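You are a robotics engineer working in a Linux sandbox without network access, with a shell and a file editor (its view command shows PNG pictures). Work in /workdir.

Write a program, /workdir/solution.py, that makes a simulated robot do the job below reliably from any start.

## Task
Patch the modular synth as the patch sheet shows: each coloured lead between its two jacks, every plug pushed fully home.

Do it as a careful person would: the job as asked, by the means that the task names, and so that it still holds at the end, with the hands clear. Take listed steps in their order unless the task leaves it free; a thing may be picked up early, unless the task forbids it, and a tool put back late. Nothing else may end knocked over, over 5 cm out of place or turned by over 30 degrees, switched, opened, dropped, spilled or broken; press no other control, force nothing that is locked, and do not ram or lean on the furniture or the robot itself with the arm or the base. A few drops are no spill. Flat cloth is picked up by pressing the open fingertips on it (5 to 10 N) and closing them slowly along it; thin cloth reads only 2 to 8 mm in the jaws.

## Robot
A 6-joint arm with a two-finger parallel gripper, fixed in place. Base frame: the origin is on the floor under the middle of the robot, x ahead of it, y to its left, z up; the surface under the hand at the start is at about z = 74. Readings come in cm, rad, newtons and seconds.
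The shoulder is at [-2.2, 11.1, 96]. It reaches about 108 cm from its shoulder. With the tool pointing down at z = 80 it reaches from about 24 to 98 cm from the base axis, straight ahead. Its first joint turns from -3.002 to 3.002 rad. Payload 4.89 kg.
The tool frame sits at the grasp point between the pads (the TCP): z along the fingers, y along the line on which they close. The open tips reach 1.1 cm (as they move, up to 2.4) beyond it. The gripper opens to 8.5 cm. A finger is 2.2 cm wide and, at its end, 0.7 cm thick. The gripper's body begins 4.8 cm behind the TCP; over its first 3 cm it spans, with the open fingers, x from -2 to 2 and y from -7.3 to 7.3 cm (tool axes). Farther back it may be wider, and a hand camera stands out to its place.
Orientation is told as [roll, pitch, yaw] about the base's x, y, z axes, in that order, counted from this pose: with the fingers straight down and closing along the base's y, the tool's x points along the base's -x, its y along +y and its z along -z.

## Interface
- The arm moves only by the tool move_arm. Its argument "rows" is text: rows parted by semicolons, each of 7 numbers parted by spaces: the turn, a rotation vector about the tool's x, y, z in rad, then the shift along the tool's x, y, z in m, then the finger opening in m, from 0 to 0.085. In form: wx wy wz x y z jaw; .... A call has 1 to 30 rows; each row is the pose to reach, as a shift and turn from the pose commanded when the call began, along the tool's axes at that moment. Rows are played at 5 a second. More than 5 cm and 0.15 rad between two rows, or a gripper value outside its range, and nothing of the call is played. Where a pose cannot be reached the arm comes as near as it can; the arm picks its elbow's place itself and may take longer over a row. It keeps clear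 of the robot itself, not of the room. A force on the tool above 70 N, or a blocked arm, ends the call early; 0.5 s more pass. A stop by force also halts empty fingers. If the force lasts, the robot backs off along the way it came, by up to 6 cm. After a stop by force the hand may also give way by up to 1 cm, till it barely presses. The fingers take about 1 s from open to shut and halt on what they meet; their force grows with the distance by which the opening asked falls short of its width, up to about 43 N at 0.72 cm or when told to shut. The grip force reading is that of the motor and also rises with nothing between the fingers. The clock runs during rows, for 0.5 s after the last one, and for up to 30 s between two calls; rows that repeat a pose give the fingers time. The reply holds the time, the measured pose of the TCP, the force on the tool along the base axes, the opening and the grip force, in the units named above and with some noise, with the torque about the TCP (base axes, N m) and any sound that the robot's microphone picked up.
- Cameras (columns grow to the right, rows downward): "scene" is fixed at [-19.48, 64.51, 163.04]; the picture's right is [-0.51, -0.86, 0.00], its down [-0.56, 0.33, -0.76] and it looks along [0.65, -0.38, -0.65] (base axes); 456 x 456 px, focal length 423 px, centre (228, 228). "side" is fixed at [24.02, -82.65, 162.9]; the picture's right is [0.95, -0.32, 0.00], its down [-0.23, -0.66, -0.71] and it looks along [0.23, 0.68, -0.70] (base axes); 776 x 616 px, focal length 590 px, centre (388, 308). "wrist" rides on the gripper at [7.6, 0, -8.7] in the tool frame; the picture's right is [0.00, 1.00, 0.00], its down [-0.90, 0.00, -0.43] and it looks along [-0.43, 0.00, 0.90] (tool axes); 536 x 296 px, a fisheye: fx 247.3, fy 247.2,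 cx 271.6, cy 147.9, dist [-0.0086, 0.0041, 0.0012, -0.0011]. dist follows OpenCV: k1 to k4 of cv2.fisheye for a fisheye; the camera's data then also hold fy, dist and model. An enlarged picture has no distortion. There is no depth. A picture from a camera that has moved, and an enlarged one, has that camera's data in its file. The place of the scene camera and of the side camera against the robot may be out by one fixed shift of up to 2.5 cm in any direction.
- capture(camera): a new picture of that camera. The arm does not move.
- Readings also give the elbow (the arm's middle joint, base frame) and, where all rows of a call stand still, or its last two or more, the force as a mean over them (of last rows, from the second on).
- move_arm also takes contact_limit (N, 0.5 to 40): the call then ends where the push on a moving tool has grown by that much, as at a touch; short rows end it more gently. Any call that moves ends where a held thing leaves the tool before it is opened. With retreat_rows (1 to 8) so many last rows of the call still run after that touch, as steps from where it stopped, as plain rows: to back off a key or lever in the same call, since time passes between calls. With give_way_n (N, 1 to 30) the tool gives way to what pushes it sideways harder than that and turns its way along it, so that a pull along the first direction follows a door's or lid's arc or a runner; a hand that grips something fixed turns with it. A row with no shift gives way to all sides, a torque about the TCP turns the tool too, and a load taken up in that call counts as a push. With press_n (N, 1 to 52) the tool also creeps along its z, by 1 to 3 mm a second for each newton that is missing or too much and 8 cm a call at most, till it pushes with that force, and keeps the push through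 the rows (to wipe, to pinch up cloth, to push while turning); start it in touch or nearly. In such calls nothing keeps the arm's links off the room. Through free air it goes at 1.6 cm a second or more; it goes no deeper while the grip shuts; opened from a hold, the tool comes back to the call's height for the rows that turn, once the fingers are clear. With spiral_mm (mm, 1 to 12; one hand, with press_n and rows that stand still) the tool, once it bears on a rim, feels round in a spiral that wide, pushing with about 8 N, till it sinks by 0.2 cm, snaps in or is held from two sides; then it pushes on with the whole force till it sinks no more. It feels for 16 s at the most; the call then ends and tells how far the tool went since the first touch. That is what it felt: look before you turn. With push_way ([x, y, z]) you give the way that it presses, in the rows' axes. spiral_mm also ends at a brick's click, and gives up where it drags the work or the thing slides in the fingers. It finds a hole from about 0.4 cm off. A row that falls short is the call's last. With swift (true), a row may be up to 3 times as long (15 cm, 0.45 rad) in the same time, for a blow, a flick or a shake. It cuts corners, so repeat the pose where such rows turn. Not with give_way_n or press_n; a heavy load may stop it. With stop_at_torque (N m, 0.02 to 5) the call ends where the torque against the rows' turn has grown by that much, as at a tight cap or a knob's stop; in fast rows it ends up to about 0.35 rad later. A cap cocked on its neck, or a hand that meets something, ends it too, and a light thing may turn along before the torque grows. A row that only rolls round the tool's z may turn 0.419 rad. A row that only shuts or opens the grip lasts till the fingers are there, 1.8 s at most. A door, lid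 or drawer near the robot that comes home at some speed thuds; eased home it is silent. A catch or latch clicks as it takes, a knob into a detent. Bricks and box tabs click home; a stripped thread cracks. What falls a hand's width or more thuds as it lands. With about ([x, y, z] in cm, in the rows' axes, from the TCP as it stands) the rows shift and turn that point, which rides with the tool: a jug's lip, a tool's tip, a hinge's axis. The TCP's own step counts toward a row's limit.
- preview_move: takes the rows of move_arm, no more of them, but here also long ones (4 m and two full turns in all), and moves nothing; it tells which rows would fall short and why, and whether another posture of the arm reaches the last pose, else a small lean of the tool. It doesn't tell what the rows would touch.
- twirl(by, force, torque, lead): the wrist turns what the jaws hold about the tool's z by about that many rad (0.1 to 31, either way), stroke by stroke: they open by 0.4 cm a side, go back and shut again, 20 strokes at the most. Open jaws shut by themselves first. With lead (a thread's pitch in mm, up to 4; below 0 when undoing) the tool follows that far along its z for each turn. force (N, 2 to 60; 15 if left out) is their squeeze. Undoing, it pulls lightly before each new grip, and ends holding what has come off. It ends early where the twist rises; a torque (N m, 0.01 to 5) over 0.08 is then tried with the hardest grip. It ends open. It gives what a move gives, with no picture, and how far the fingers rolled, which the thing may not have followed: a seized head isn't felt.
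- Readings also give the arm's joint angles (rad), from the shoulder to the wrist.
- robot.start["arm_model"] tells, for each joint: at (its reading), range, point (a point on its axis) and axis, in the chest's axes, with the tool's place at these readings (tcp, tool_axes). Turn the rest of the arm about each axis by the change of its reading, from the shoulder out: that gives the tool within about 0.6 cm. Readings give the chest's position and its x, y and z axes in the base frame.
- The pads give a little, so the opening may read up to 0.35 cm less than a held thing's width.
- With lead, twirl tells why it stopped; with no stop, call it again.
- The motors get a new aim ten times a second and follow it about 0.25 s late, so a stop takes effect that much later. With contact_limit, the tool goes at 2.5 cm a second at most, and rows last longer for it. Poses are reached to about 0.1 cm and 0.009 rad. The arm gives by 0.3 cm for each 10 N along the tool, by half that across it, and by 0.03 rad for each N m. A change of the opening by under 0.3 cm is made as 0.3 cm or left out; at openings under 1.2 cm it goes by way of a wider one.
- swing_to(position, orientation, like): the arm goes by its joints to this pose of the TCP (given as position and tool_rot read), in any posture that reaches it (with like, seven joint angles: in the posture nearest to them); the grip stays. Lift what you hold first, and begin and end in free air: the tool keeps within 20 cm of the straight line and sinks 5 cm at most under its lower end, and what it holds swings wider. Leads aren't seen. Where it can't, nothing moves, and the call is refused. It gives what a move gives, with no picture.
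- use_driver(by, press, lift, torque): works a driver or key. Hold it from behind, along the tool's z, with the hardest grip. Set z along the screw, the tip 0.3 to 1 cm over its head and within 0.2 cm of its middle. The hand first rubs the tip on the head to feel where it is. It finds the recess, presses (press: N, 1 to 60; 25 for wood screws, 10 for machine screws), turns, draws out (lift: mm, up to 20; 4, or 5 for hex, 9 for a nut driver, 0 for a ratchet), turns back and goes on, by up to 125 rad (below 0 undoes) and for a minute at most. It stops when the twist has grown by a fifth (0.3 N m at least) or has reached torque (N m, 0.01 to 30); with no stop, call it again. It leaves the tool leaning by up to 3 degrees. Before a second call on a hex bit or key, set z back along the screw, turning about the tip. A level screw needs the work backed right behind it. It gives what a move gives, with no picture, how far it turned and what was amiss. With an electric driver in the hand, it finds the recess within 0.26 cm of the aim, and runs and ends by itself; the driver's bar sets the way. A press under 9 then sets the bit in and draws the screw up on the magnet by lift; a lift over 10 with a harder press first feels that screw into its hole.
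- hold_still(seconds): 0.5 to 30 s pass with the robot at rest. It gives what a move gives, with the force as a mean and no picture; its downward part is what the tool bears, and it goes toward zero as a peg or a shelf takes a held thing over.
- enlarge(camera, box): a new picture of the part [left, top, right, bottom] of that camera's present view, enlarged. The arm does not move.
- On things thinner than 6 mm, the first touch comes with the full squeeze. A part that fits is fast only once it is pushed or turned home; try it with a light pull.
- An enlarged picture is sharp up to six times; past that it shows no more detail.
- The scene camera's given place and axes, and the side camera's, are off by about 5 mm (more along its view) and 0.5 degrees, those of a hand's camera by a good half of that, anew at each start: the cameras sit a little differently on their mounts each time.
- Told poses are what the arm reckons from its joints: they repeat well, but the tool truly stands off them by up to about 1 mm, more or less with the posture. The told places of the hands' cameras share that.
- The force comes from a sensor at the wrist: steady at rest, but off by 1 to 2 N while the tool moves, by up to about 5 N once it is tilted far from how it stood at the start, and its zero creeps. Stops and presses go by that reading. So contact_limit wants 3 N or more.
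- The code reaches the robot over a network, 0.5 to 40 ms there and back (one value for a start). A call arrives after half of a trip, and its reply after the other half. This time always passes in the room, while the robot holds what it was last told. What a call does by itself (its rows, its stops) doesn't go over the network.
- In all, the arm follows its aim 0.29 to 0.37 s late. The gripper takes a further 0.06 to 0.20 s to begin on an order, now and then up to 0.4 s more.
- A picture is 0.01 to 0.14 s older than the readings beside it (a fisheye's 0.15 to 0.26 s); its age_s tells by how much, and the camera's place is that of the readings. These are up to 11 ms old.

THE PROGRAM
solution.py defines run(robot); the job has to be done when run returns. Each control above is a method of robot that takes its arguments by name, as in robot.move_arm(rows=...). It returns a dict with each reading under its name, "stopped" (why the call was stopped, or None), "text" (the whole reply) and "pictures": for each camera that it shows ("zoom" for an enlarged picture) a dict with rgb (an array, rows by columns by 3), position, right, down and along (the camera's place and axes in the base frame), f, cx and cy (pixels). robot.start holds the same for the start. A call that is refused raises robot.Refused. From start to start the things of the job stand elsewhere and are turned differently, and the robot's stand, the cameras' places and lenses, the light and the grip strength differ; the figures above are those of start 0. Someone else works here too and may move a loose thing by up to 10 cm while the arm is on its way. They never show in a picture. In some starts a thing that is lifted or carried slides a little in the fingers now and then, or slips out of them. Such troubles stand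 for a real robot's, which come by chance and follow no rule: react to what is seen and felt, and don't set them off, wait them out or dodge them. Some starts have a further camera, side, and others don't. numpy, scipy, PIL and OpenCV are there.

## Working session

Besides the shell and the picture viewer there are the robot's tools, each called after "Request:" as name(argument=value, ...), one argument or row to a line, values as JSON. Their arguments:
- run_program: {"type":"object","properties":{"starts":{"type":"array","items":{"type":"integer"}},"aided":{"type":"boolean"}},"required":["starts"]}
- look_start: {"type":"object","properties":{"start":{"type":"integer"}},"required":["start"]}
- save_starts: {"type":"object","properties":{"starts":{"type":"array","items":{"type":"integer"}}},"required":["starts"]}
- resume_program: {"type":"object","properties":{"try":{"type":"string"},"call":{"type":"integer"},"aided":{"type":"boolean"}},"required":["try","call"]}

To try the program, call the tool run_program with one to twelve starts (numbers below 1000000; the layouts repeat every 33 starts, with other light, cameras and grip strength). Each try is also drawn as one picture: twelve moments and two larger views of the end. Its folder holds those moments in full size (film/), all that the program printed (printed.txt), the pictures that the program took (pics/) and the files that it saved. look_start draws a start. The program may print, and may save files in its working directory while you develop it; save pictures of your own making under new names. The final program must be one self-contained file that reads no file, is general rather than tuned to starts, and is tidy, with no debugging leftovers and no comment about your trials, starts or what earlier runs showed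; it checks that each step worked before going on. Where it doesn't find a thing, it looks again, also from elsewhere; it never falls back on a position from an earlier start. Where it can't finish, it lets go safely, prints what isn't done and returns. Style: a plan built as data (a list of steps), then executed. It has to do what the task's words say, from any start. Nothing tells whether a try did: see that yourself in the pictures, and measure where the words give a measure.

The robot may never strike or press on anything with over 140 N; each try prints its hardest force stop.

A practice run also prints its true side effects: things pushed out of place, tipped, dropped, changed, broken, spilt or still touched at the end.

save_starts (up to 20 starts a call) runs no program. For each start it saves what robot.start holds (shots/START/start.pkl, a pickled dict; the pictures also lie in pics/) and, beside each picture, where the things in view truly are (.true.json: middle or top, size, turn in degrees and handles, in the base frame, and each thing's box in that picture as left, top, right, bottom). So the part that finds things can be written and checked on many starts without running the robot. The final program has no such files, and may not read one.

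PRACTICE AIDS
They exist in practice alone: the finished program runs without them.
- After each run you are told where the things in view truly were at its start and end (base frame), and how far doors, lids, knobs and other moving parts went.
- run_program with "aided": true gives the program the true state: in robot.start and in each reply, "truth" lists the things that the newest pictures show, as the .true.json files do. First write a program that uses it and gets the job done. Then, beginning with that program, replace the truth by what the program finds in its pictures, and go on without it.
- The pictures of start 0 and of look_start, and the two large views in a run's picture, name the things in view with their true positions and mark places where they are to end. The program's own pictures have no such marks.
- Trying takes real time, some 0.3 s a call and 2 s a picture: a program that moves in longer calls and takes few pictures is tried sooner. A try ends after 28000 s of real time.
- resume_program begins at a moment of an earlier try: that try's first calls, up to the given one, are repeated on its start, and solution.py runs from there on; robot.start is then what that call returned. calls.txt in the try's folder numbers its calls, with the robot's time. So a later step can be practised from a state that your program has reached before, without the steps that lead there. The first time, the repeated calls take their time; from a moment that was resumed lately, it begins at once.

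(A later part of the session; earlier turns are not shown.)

View /workdir/mine/end0.jpg

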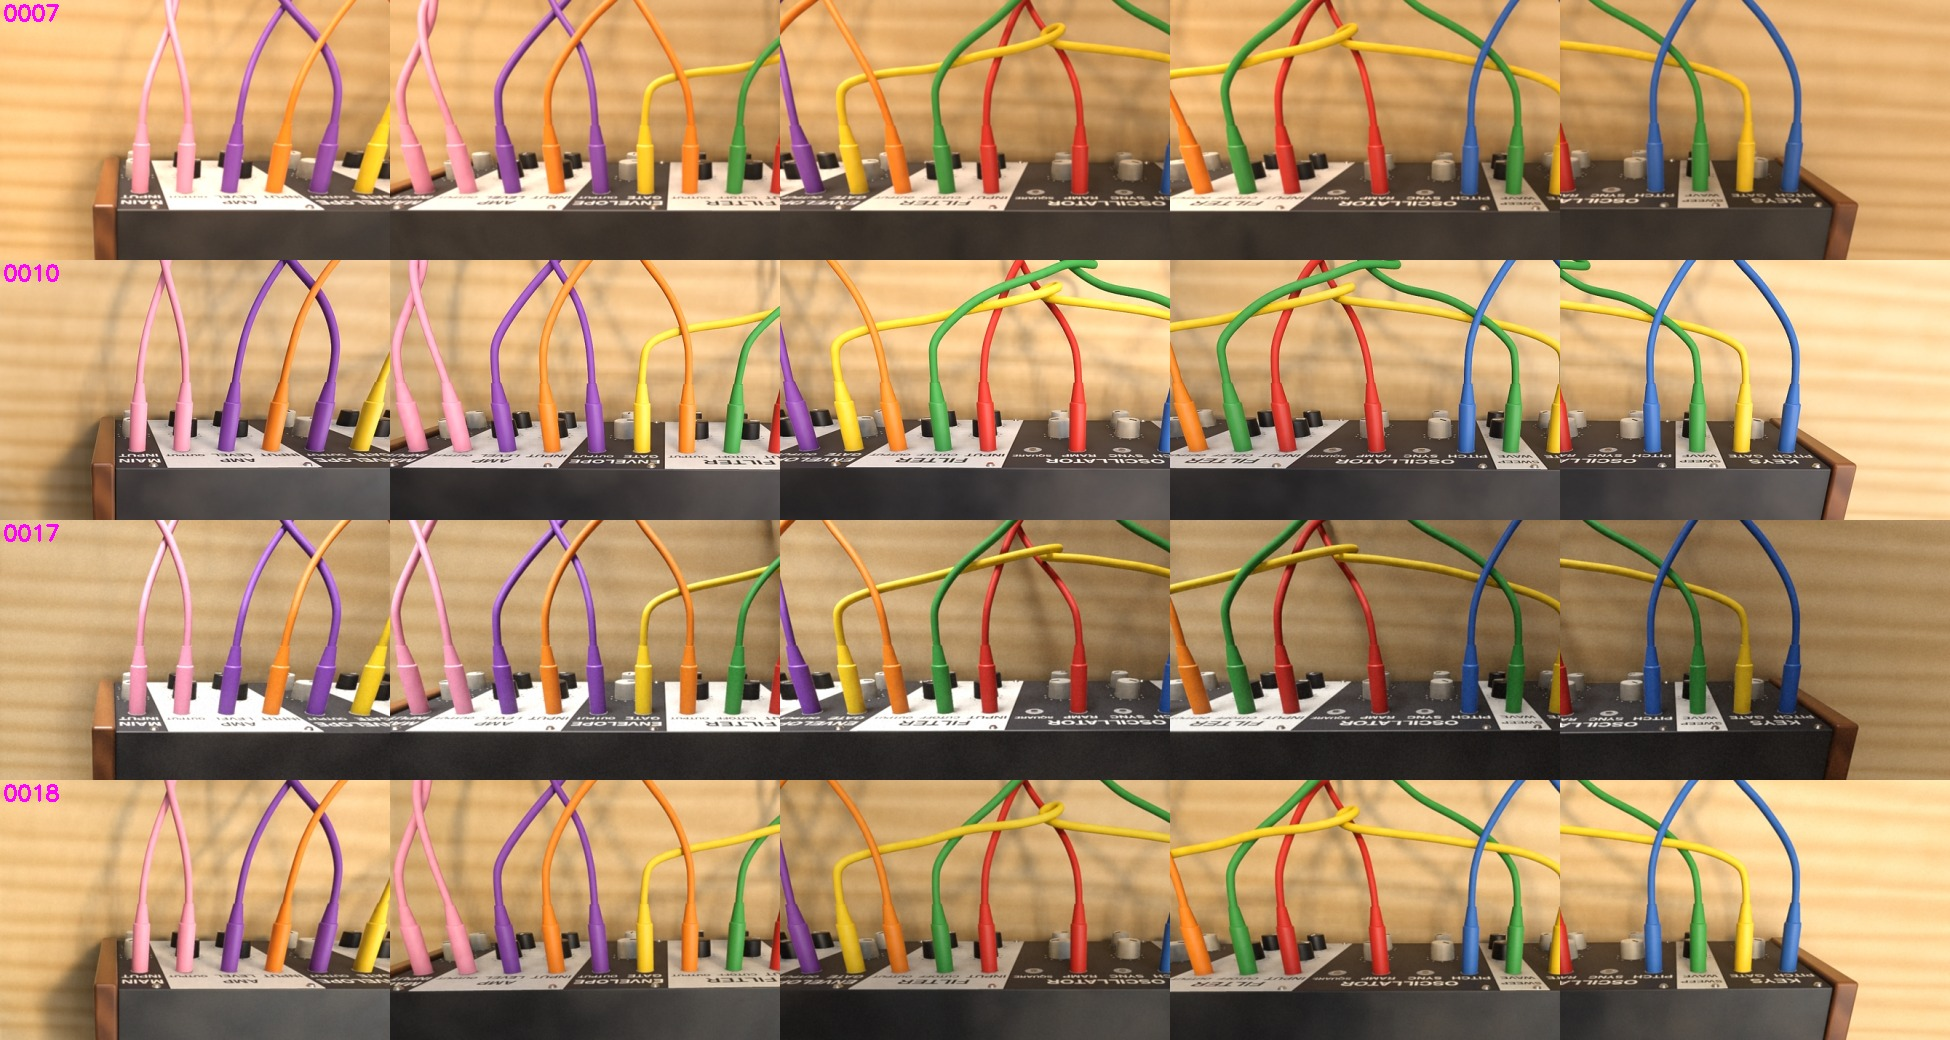

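View /workdir/mine/end1.jpg

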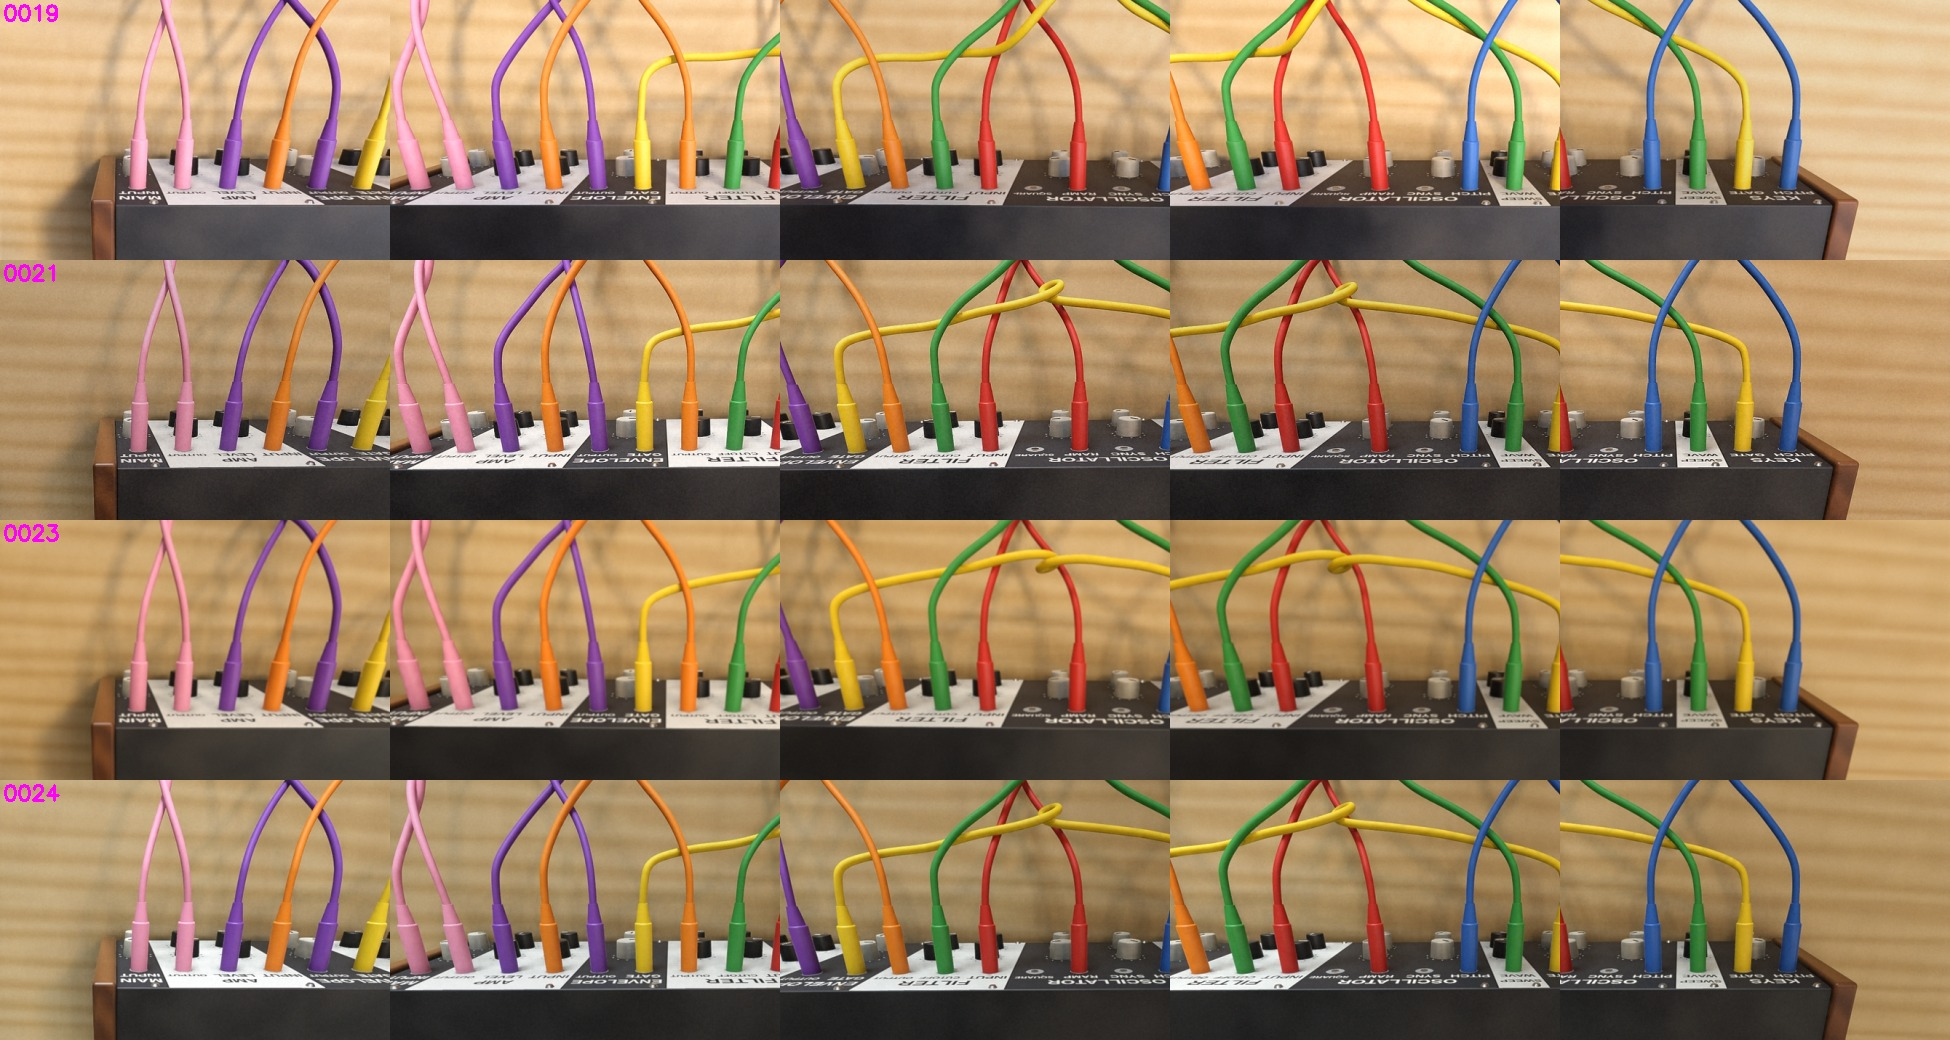

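View /workdir/mine/end2.jpg

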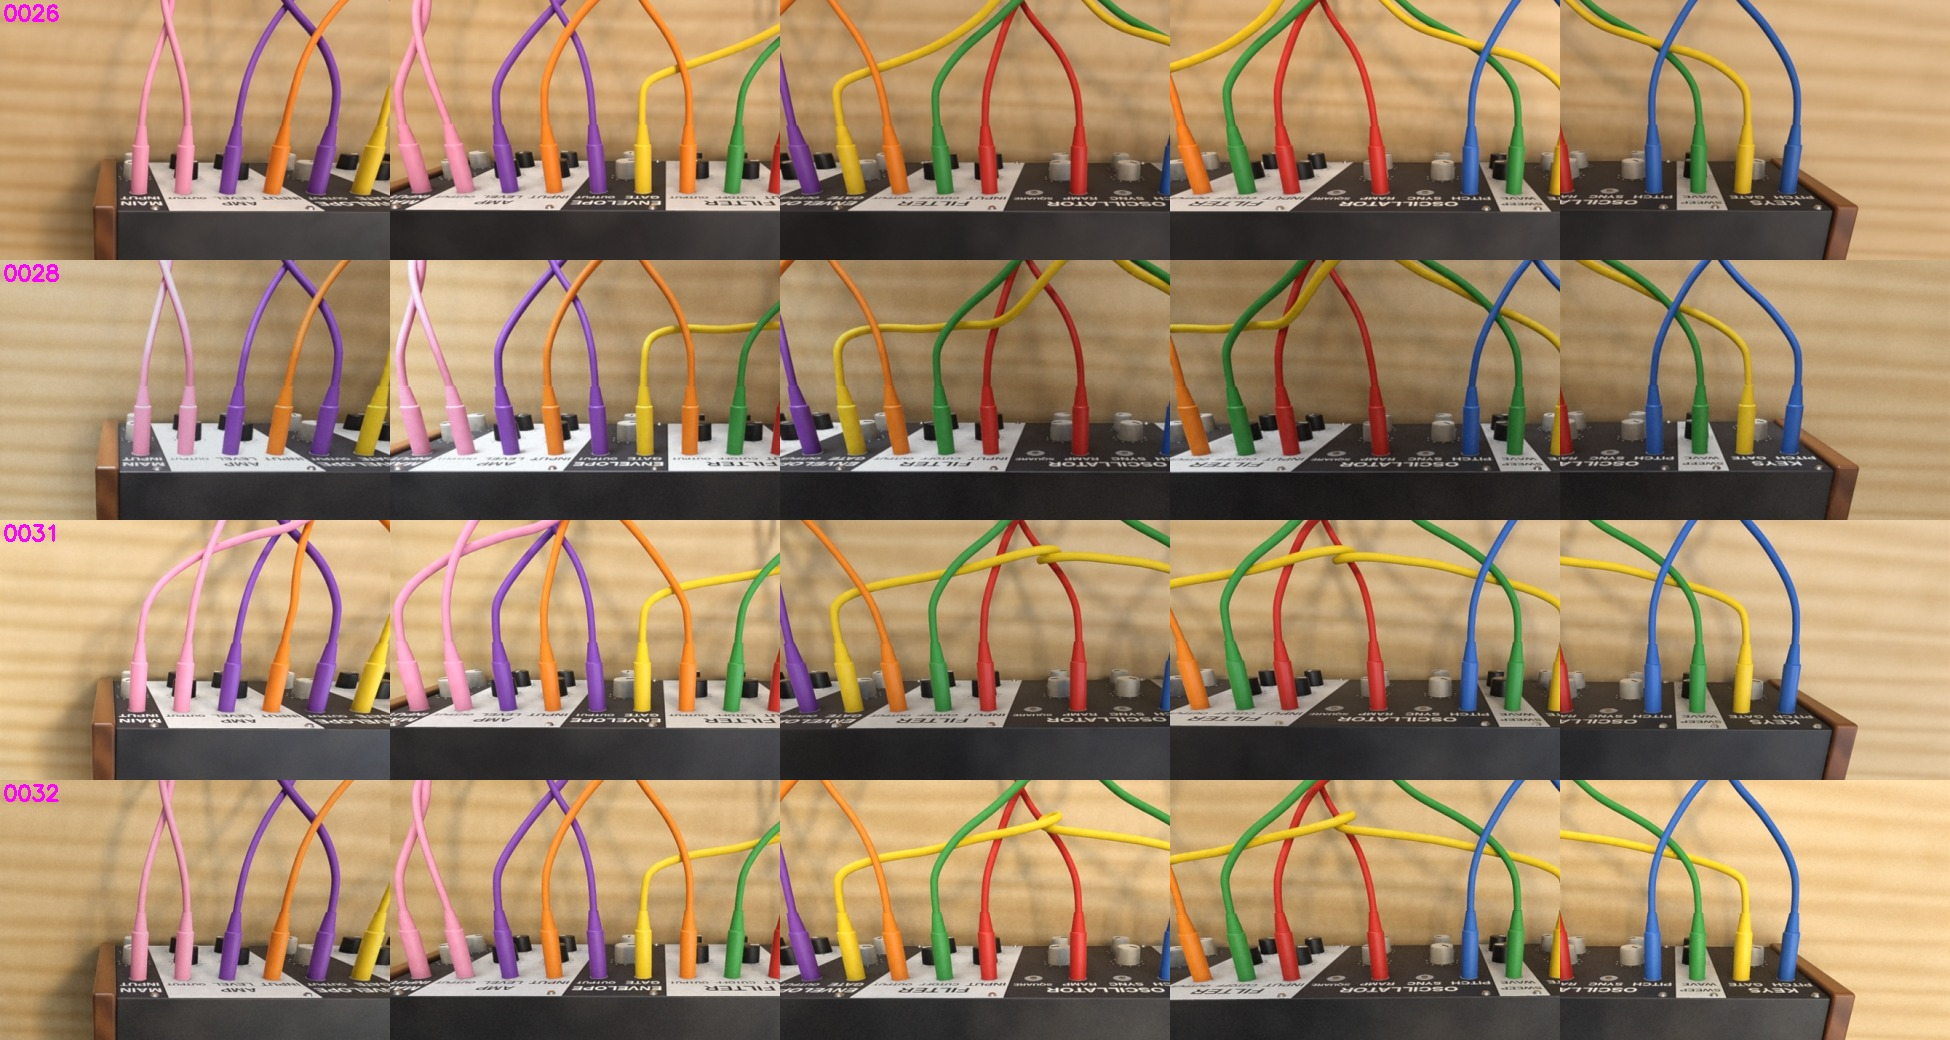

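```bash
cd /workdir && wc -l solution.py && sed -n 1,330p solution.py
```

```text
1441 solution.py
"""Patches a modular synth as its patch sheet shows.

The hand camera finds the synth, reads the sheet and finds the loose plugs. Each plug is then taken by its barrel,
felt into its jack, twisted home and measured against the panel. Lengths are in cm, angles in rad, forces in N.
"""
import functools
import itertools
from collections import Counter, namedtuple

import cv2
import numpy as np
from scipy import ndimage
from scipy.optimize import least_squares, linear_sum_assignment
from scipy.spatial import cKDTree
from scipy.spatial.distance import cdist
from scipy.spatial.transform import Rotation

UP = np.array([0.0, 0.0, 1.0])
TOOL_DOWN = np.diag([-1.0, 1.0, -1.0])
TABLE_Z, BOARD_Z = 74.0, 74.9
SYNTH_TOP_Z = 88.0
TOP_LENGTH, TOP_DEPTH = 43.0, 10.0
JACKS, JACK_PITCH, JACK_BELOW_TOP = 16, 2.65, 3.3
PANEL_GREY = (1.01, 1.0, 0.98)


def unit(v):
    v = np.asarray(v, float)
    return v / np.linalg.norm(v, axis=-1, keepdims=True)


def heading(angle):
    return np.array([np.cos(angle), np.sin(angle), 0.0])


def bearing(v):
    return np.arctan2(v[1], v[0])


def wrap(angle):
    return (angle + np.pi) % (2 * np.pi) - np.pi


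def tool_axes(yaw, lean=0.0):
    """Fingers down, camera trailing the heading yaw; lean tips the fingers forward along it."""
    return Rotation.from_euler("yz", [-lean, yaw]).as_matrix() @ TOOL_DOWN


def headroom(rgb):
    """How much of a colour cast shows at each brightness: it fades out toward white."""
    return 1 - (rgb / 255) ** 3


def without_cast(picture, cast):
    rgb = picture["rgb"] / (1 + (cast - 1) * headroom(picture["rgb"]))
    return picture | {"rgb": np.round(np.minimum(rgb, 255)).astype(np.uint8)}


class View:
    """A picture with its camera, optionally corrected by a mounting error (shift, turn)."""

    def __init__(self, picture, mount=None):
        self.picture = picture
        self.rgb = picture["rgb"]
        self.position = np.array(picture["position"], float)
        self.axes = np.column_stack([picture["right"], picture["down"], picture["along"]])
        if mount is not None:
            self.position = self.position + self.axes @ mount[:3]
            self.axes = self.axes @ Rotation.from_rotvec(mount[3:]).as_matrix()
        self.focal = np.array([picture["f"], picture.get("fy", picture["f"])])
        self.centre = np.array([picture["cx"], picture["cy"]]) - 0.5
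        self.dist = picture["dist"] if picture.get("model") == "fisheye" else None

    def project(self, points):
        q = (np.asarray(points, float) - self.position) @ self.axes
        if self.dist is None:
            return self.centre + self.focal * q[..., :2] / np.maximum(q[..., 2:], 1e-3)
        radius = np.hypot(q[..., :1], q[..., 1:2]) + 1e-9
        angle = np.arctan2(radius, q[..., 2:])
        bent = angle * (1 + sum(k * angle ** (2 * i + 2) for i, k in enumerate(self.dist)))
        return self.centre + self.focal * bent * q[..., :2] / radius

    def ray(self, pixels):
        xy = (np.asarray(pixels, float) - self.centre) / self.focal
        return unit(np.concatenate([xy, np.ones_like(xy[..., :1])], -1)) @ self.axes.T

    def sample(self, points, image=None):
        """The picture's values at a grid of points in space, and where it shows them."""
        image = self.rgb if image is None else image
        uv = self.project(points).astype(np.float32)
        height, width = image.shape[:2]
        seen = (uv[..., 0] >= 0) & (uv[..., 0] <= width - 1) & (uv[..., 1] >= 0) & (uv[..., 1] <= height - 1)
        return cv2.remap(image, uv[..., 0], uv[..., 1], cv2.INTER_LINEAR, borderMode=cv2.BORDER_REPLICATE), seen


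def grid(origin, across, down, width, height, step):
    """Points on a plane, as an image whose columns run along `across` and rows along `down`."""
    columns, rows = np.meshgrid(np.arange(0, width, step), np.arange(0, height, step))
    return np.asarray(origin, float) + columns[..., None] * np.asarray(across) + rows[..., None] * np.asarray(down)


class Panel:
    """The synth's front: the middle of the jack row and the way into the jacks."""

    def __init__(self, middle, yaw):
        self.middle, self.yaw = np.array(middle, float), yaw
        self.inward = heading(yaw)
        self.right = heading(yaw - np.pi / 2)

    def point(self, right, out, up=0.0):
        return self.middle + right * self.right - out * self.inward + up * UP

    def local(self, points):
        offset = np.asarray(points) - self.middle
        return np.stack([offset @ self.right, -offset @ self.inward, offset[..., 2]], -1)

    def offset(self, jack):
        return (jack - (JACKS - 1) / 2) * JACK_PITCH

    def jack(self, jack, out=0.0):
        return self.point(self.offset(jack), out)


def synth_candidates(views, count):
    """Rough panel poses, best first, from the synth's dark top against the bright bench."""
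    points = grid([-60, -120, SYNTH_TOP_Z], [1, 0, 0], [0, 1, 0], 190, 240, 1.0)
    total, weight = np.zeros(points.shape[:2]), np.zeros(points.shape[:2])
    for view in views:
        smooth = cv2.GaussianBlur(view.rgb, (0, 0), 1.0).astype(np.float32)
        rgb, seen = view.sample(points, smooth)
        value = rgb.max(-1)
        colourful = (value - rgb.min(-1)) / (value + 20)
        bright = np.percentile(smooth.max(-1), 75)
        total += seen * np.clip((0.75 - value / bright) * 6, 0, 1) * np.clip((0.4 - colourful) * 6, 0, 1)
        weight += seen
    reach = np.hypot(points[..., 0], points[..., 1])
    dark = ((total + 0.4) / (weight + 1)).astype(np.float32)
    x, y = np.meshgrid(np.arange(-32, 33), np.arange(-32, 33))
    yaws = np.radians(np.arange(0, 180, 2))
    scores = []
    for yaw in yaws:
        depth, length = np.abs(x * np.cos(yaw) + y * np.sin(yaw)), np.abs(y * np.cos(yaw) - x * np.sin(yaw))
        outside = np.maximum(depth - TOP_DEPTH / 2, length - TOP_LENGTH / 2)
        top, rim = np.clip(0.5 - outside, 0, 1), np.clip(outside, 0, 1) * np.clip(6 - outside, 0, 1)
        score = cv2.filter2D(dark, -1, (top / top.sum() - rim / rim.sum()).astype(np.float32))
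        scores.append(np.where((reach > 46) & (reach < 105), score, -1))
    best, best_yaw = np.max(scores, 0), np.argmax(scores, 0)
    panels = []
    for _ in range(count):
        cell = np.unravel_index(best.argmax(), best.shape)
        centre, yaw = points[cell], yaws[best_yaw[cell]]
        if heading(yaw) @ centre < 0:
            yaw -= np.pi
        panels.append(Panel(centre - heading(yaw) * TOP_DEPTH / 2 - JACK_BELOW_TOP * UP, yaw))
        best[np.linalg.norm(points - centre, axis=-1) < 15] = -1
    return panels


def peak_offset(scores, row, column):
    """Where, as columns and rows from that cell, a parabola through its neighbours has its top."""
    lines = scores[row, column - 1:column + 2], scores[row - 1:row + 2, column]
    return np.array([(after - before) / (2 * (2 * peak - before - after) + 1e-9) for before, peak, after in lines])


def jack_spots(view, panel, step, span=8.0):
    """Pixels where the view shows a ring round a dark hole, with their match scores."""
    half = JACKS * JACK_PITCH / 2 + span
    points = grid(panel.point(-half, 0, span), panel.right, -UP, 2 * half, 2 * span, step)
    grey = cv2.cvtColor(view.rgb, cv2.COLOR_RGB2GRAY).astype(np.float32)
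    front, seen = view.sample(points, cv2.GaussianBlur(grey, (0, 0), 0.7))
    size = int(0.5 / step)
    radius = np.hypot(*np.meshgrid(*[np.arange(-size, size + 1) * step] * 2))
    ring = np.clip((radius - 0.21) / (2 * step) + 0.5, 0, 1).astype(np.float32)
    disc = (radius < 0.44).astype(np.float32)
    kernel = disc * (ring - (ring * disc).sum() / disc.sum())
    mean = cv2.filter2D(front, -1, disc / disc.sum())
    spread = np.sqrt(np.maximum(cv2.filter2D(front ** 2, -1, disc / disc.sum()) - mean ** 2, 0) + 9)
    match = cv2.filter2D(front, -1, kernel) / (spread * np.sqrt(disc.sum() * (kernel ** 2).sum()))
    match *= ndimage.minimum_filter(seen, 2 * size + 1, mode="constant")
    spots, scores = [], []
    for row, column in np.argwhere((match > 0.72) & (match == ndimage.maximum_filter(match, size))):
        spots.append(points[row, column] + step * peak_offset(match, row, column) @ [panel.right, -UP])
        scores.append(match[row, column])
    return np.reshape(spots, (-1, 3)), np.array(scores)


def fit_panel(sightings, panel, free_mount=False):
    """Least squares over (picture, jack numbers, pixels); gives the panel, the camera's mounting and the rms miss."""
    def unpack(x):
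        return Panel(x[:3], x[3]), (x[4:] if free_mount else None)

    def misses(x):
        trial, mount = unpack(x)
        parts = []
        for picture, jacks, pixels in sightings:
            view = View(picture, mount)
            places = trial.middle + np.outer(trial.offset(jacks), trial.right)
            reach = np.linalg.norm(places - view.position, axis=1, keepdims=True)
            parts.append(((view.project(places) - pixels) / view.focal * reach).ravel())
        return np.concatenate(parts)

    def residuals(x):
        prior = x[4:] / np.repeat([0.3, 0.006], 3) * 0.03 if free_mount else []
        return np.concatenate([misses(x), prior])

    first = np.concatenate([panel.middle, [panel.yaw], np.zeros(6 * free_mount)])
    best = least_squares(residuals, first, loss="soft_l1", f_scale=0.05, x_scale="jac").x
    return *unpack(best), np.sqrt(np.mean(misses(best) ** 2))


def jack_rows(points, tolerance):
    """(which points, their jack numbers) for each row among the points that runs from a first to a last jack."""
    for first in points:
        for last in points[points[:, 0] > first[0] + 20 * tolerance]:
            along = unit(last - first)
            in_line = np.abs((points - first) @ [-along[1], along[0]]) < tolerance
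            row = np.flatnonzero(in_line & (points[:, 0] >= first[0]) & (points[:, 0] <= last[0]))
            if len(row) <= 0.7 * JACKS:
                continue
            row = row[np.argsort(points[row, 0])]
            gaps = np.diff(points[row, 0])
            steps = np.round(gaps / max(np.median(gaps), tolerance))
            if steps.min() < 1 or steps.sum() != JACKS - 1:
                continue
            jacks = np.concatenate([[0], np.cumsum(steps)]).astype(int)
            uneven = np.polyval(np.polyfit(jacks, points[row, 0], 2), jacks) - points[row, 0]
            if np.abs(uneven).max() < 0.2 * np.median(gaps):
                yield row, jacks


def find_jack_row(view, panel):
    """The panel from one view of the whole row of jacks, or None."""
    spots, _ = jack_spots(view, panel, 0.07)
    rows = list(jack_rows(panel.local(spots)[:, [0, 2]], 0.2))
    if not rows:
        return None
    row, jacks = max(rows, key=lambda entry: len(entry[0]))
    found, _, miss = fit_panel([(view.picture, jacks, view.project(spots[row]))], panel)
    return found if miss < 0.08 and abs(found.middle[2] - panel.middle[2]) < 4 else None


def colour_cast(view, panel):
    """The gains of red, green and blue that tint the panel's grey modules in this view."""
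    points = grid(panel.point(-20, 0, 2.5), panel.right, -UP, 40, 10, 0.1)
    rgb, seen = view.sample(points, cv2.GaussianBlur(view.rgb, (0, 0), 1.5))
    grey = rgb[seen & (rgb.max(-1) > 90) & (rgb.max(-1) < 230)].astype(float)
    return 1 + np.median((grey / grey[:, 1:2] / PANEL_GREY - 1) / headroom(grey), axis=0)


def sight_jacks(view, panel, tolerance):
    """(picture, jack numbers, pixels) for the jacks that the view shows near their expected places."""
    spots, scores = jack_spots(view, panel, 0.03, span=tolerance + 0.6)
    local = panel.local(spots)
    jacks = np.round(local[:, 0] / JACK_PITCH + (JACKS - 1) / 2)
    miss = np.column_stack([local[:, 0] - panel.offset(jacks), local[:, 2]])
    good = (np.linalg.norm(miss, axis=1) < tolerance) & (jacks >= 0) & (jacks < JACKS) & (scores > 0.8)
    if good.any():
        good &= np.linalg.norm(miss - np.median(miss[good], axis=0), axis=1) < 0.35
    return view.picture, jacks[good], view.project(spots[good])


class PanelPrint:
    """The lettering above the jacks, by which the synth is followed while its jacks fill up."""

    STEP, HALF_LENGTH, LOW, HIGH, PATCH = 0.05, 21.0, 0.6, 3.0, 3.0

    def __init__(self, views, panel):
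        images, seen = zip(*[self.front(view, panel, 0.0) for view in views])
        rights = np.arange(images[0].shape[1]) * self.STEP - self.HALF_LENGTH
        nearness = [mask / (1 + np.abs(rights - panel.local(view.position)[0])) for view, mask in zip(views, seen)]
        self.image = np.choose(np.argmax(nearness, 0), images)

    def front(self, view, panel, margin):
        corner = panel.point(-self.HALF_LENGTH - margin, 0, self.HIGH + margin)
        size = 2 * (self.HALF_LENGTH + margin) - self.STEP / 2, self.HIGH - self.LOW + 2 * margin - self.STEP / 2
        grey = np.log(cv2.cvtColor(view.rgb, cv2.COLOR_RGB2GRAY).astype(np.float32) + 40)
        image, seen = view.sample(grid(corner, panel.right, -UP, *size, self.STEP), grey)
        return cv2.GaussianBlur(image, (0, 0), 1.2) - cv2.GaussianBlur(image, (0, 0), 6), seen

    def matches(self, view, panel, margin):
        """Places on the panel (right, up) and the rays along which the view sees them."""
        image, seen = self.front(view, panel, margin)
        width, spare = round(self.PATCH / self.STEP), round(2 * margin / self.STEP)
        places, found = [], []
        for column in range(0, self.image.shape[1] - width + 1, width // 2):
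            window = slice(column, column + width + spare)
            if not seen[seen.shape[0] // 2, window][spare // 2:spare // 2 + width].all():
                continue
            score = cv2.matchTemplate(image[:, window], self.image[:, column:column + width], cv2.TM_CCOEFF_NORMED)
            row, across = np.unravel_index(score.argmax(), score.shape)
            if score.max() > 0.6 and 0 < row < spare and 0 < across < spare:
                shift = (peak_offset(score, row, across) + [across, row]) * self.STEP - margin
                places.append([column * self.STEP + self.PATCH / 2 - self.HALF_LENGTH, (self.LOW + self.HIGH) / 2])
                found.append(panel.point(places[-1][0] + shift[0], 0, places[-1][1] - shift[1]))
        return np.reshape(places, (-1, 2)), unit(np.reshape(found, (-1, 3)) - view.position)

    def follow(self, views, panel):
        """The panel as it stands in these views, or None if its lettering is not near the place given."""
        for margin in (2.0, 0.4):
            sightings = [(view.position, *self.matches(view, panel, margin)) for view in views]

            def moved(x):
                return Panel(panel.point(x[0], x[1]), panel.yaw + x[2])

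            def misses(x):
                trial = moved(x)
                return np.vstack([np.cross(trial.middle + places @ [trial.right, UP] - eye, rays)
                                  for eye, places, rays in sightings])

            change = np.zeros(3)
            for scale in (0.3, 0.03):
                change = least_squares(lambda x: np.append(misses(x), x * [0.003, 0.003, 0.5]), change, loss="cauchy",
                                       f_scale=scale, x_scale=[1, 1, 0.05]).x
            agreed = np.linalg.norm(misses(change), axis=1) < 0.08 + margin / 10
            if agreed.sum() < max(4, 0.6 * len(agreed)):
                return None
            panel = moved(change)
        return panel

    def search(self, view, panel):
        """The panel, if the view shows its lettering anywhere within a hand's width of the place given."""
        moves = itertools.product(np.arange(-12, 13, 3), np.arange(-12, 13, 2), np.radians(np.arange(-24, 25, 6)))
        trials = [Panel(panel.point(right, out), panel.yaw + turn) for right, out, turn in moves]
        trials.sort(key=lambda trial: -len(self.matches(view, trial, 2.0)[0]))
        return next(filter(None, (self.follow([view], trial) for trial in trials[:10])), None)


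# Colours as red, green and blue against the strongest of the three.
COLOURS = {
    "blue": (0.35, 0.59, 1.0), "yellow": (1.0, 0.87, 0.2), "green": (0.48, 1.0, 0.48), "red": (1.0, 0.27, 0.23),
```

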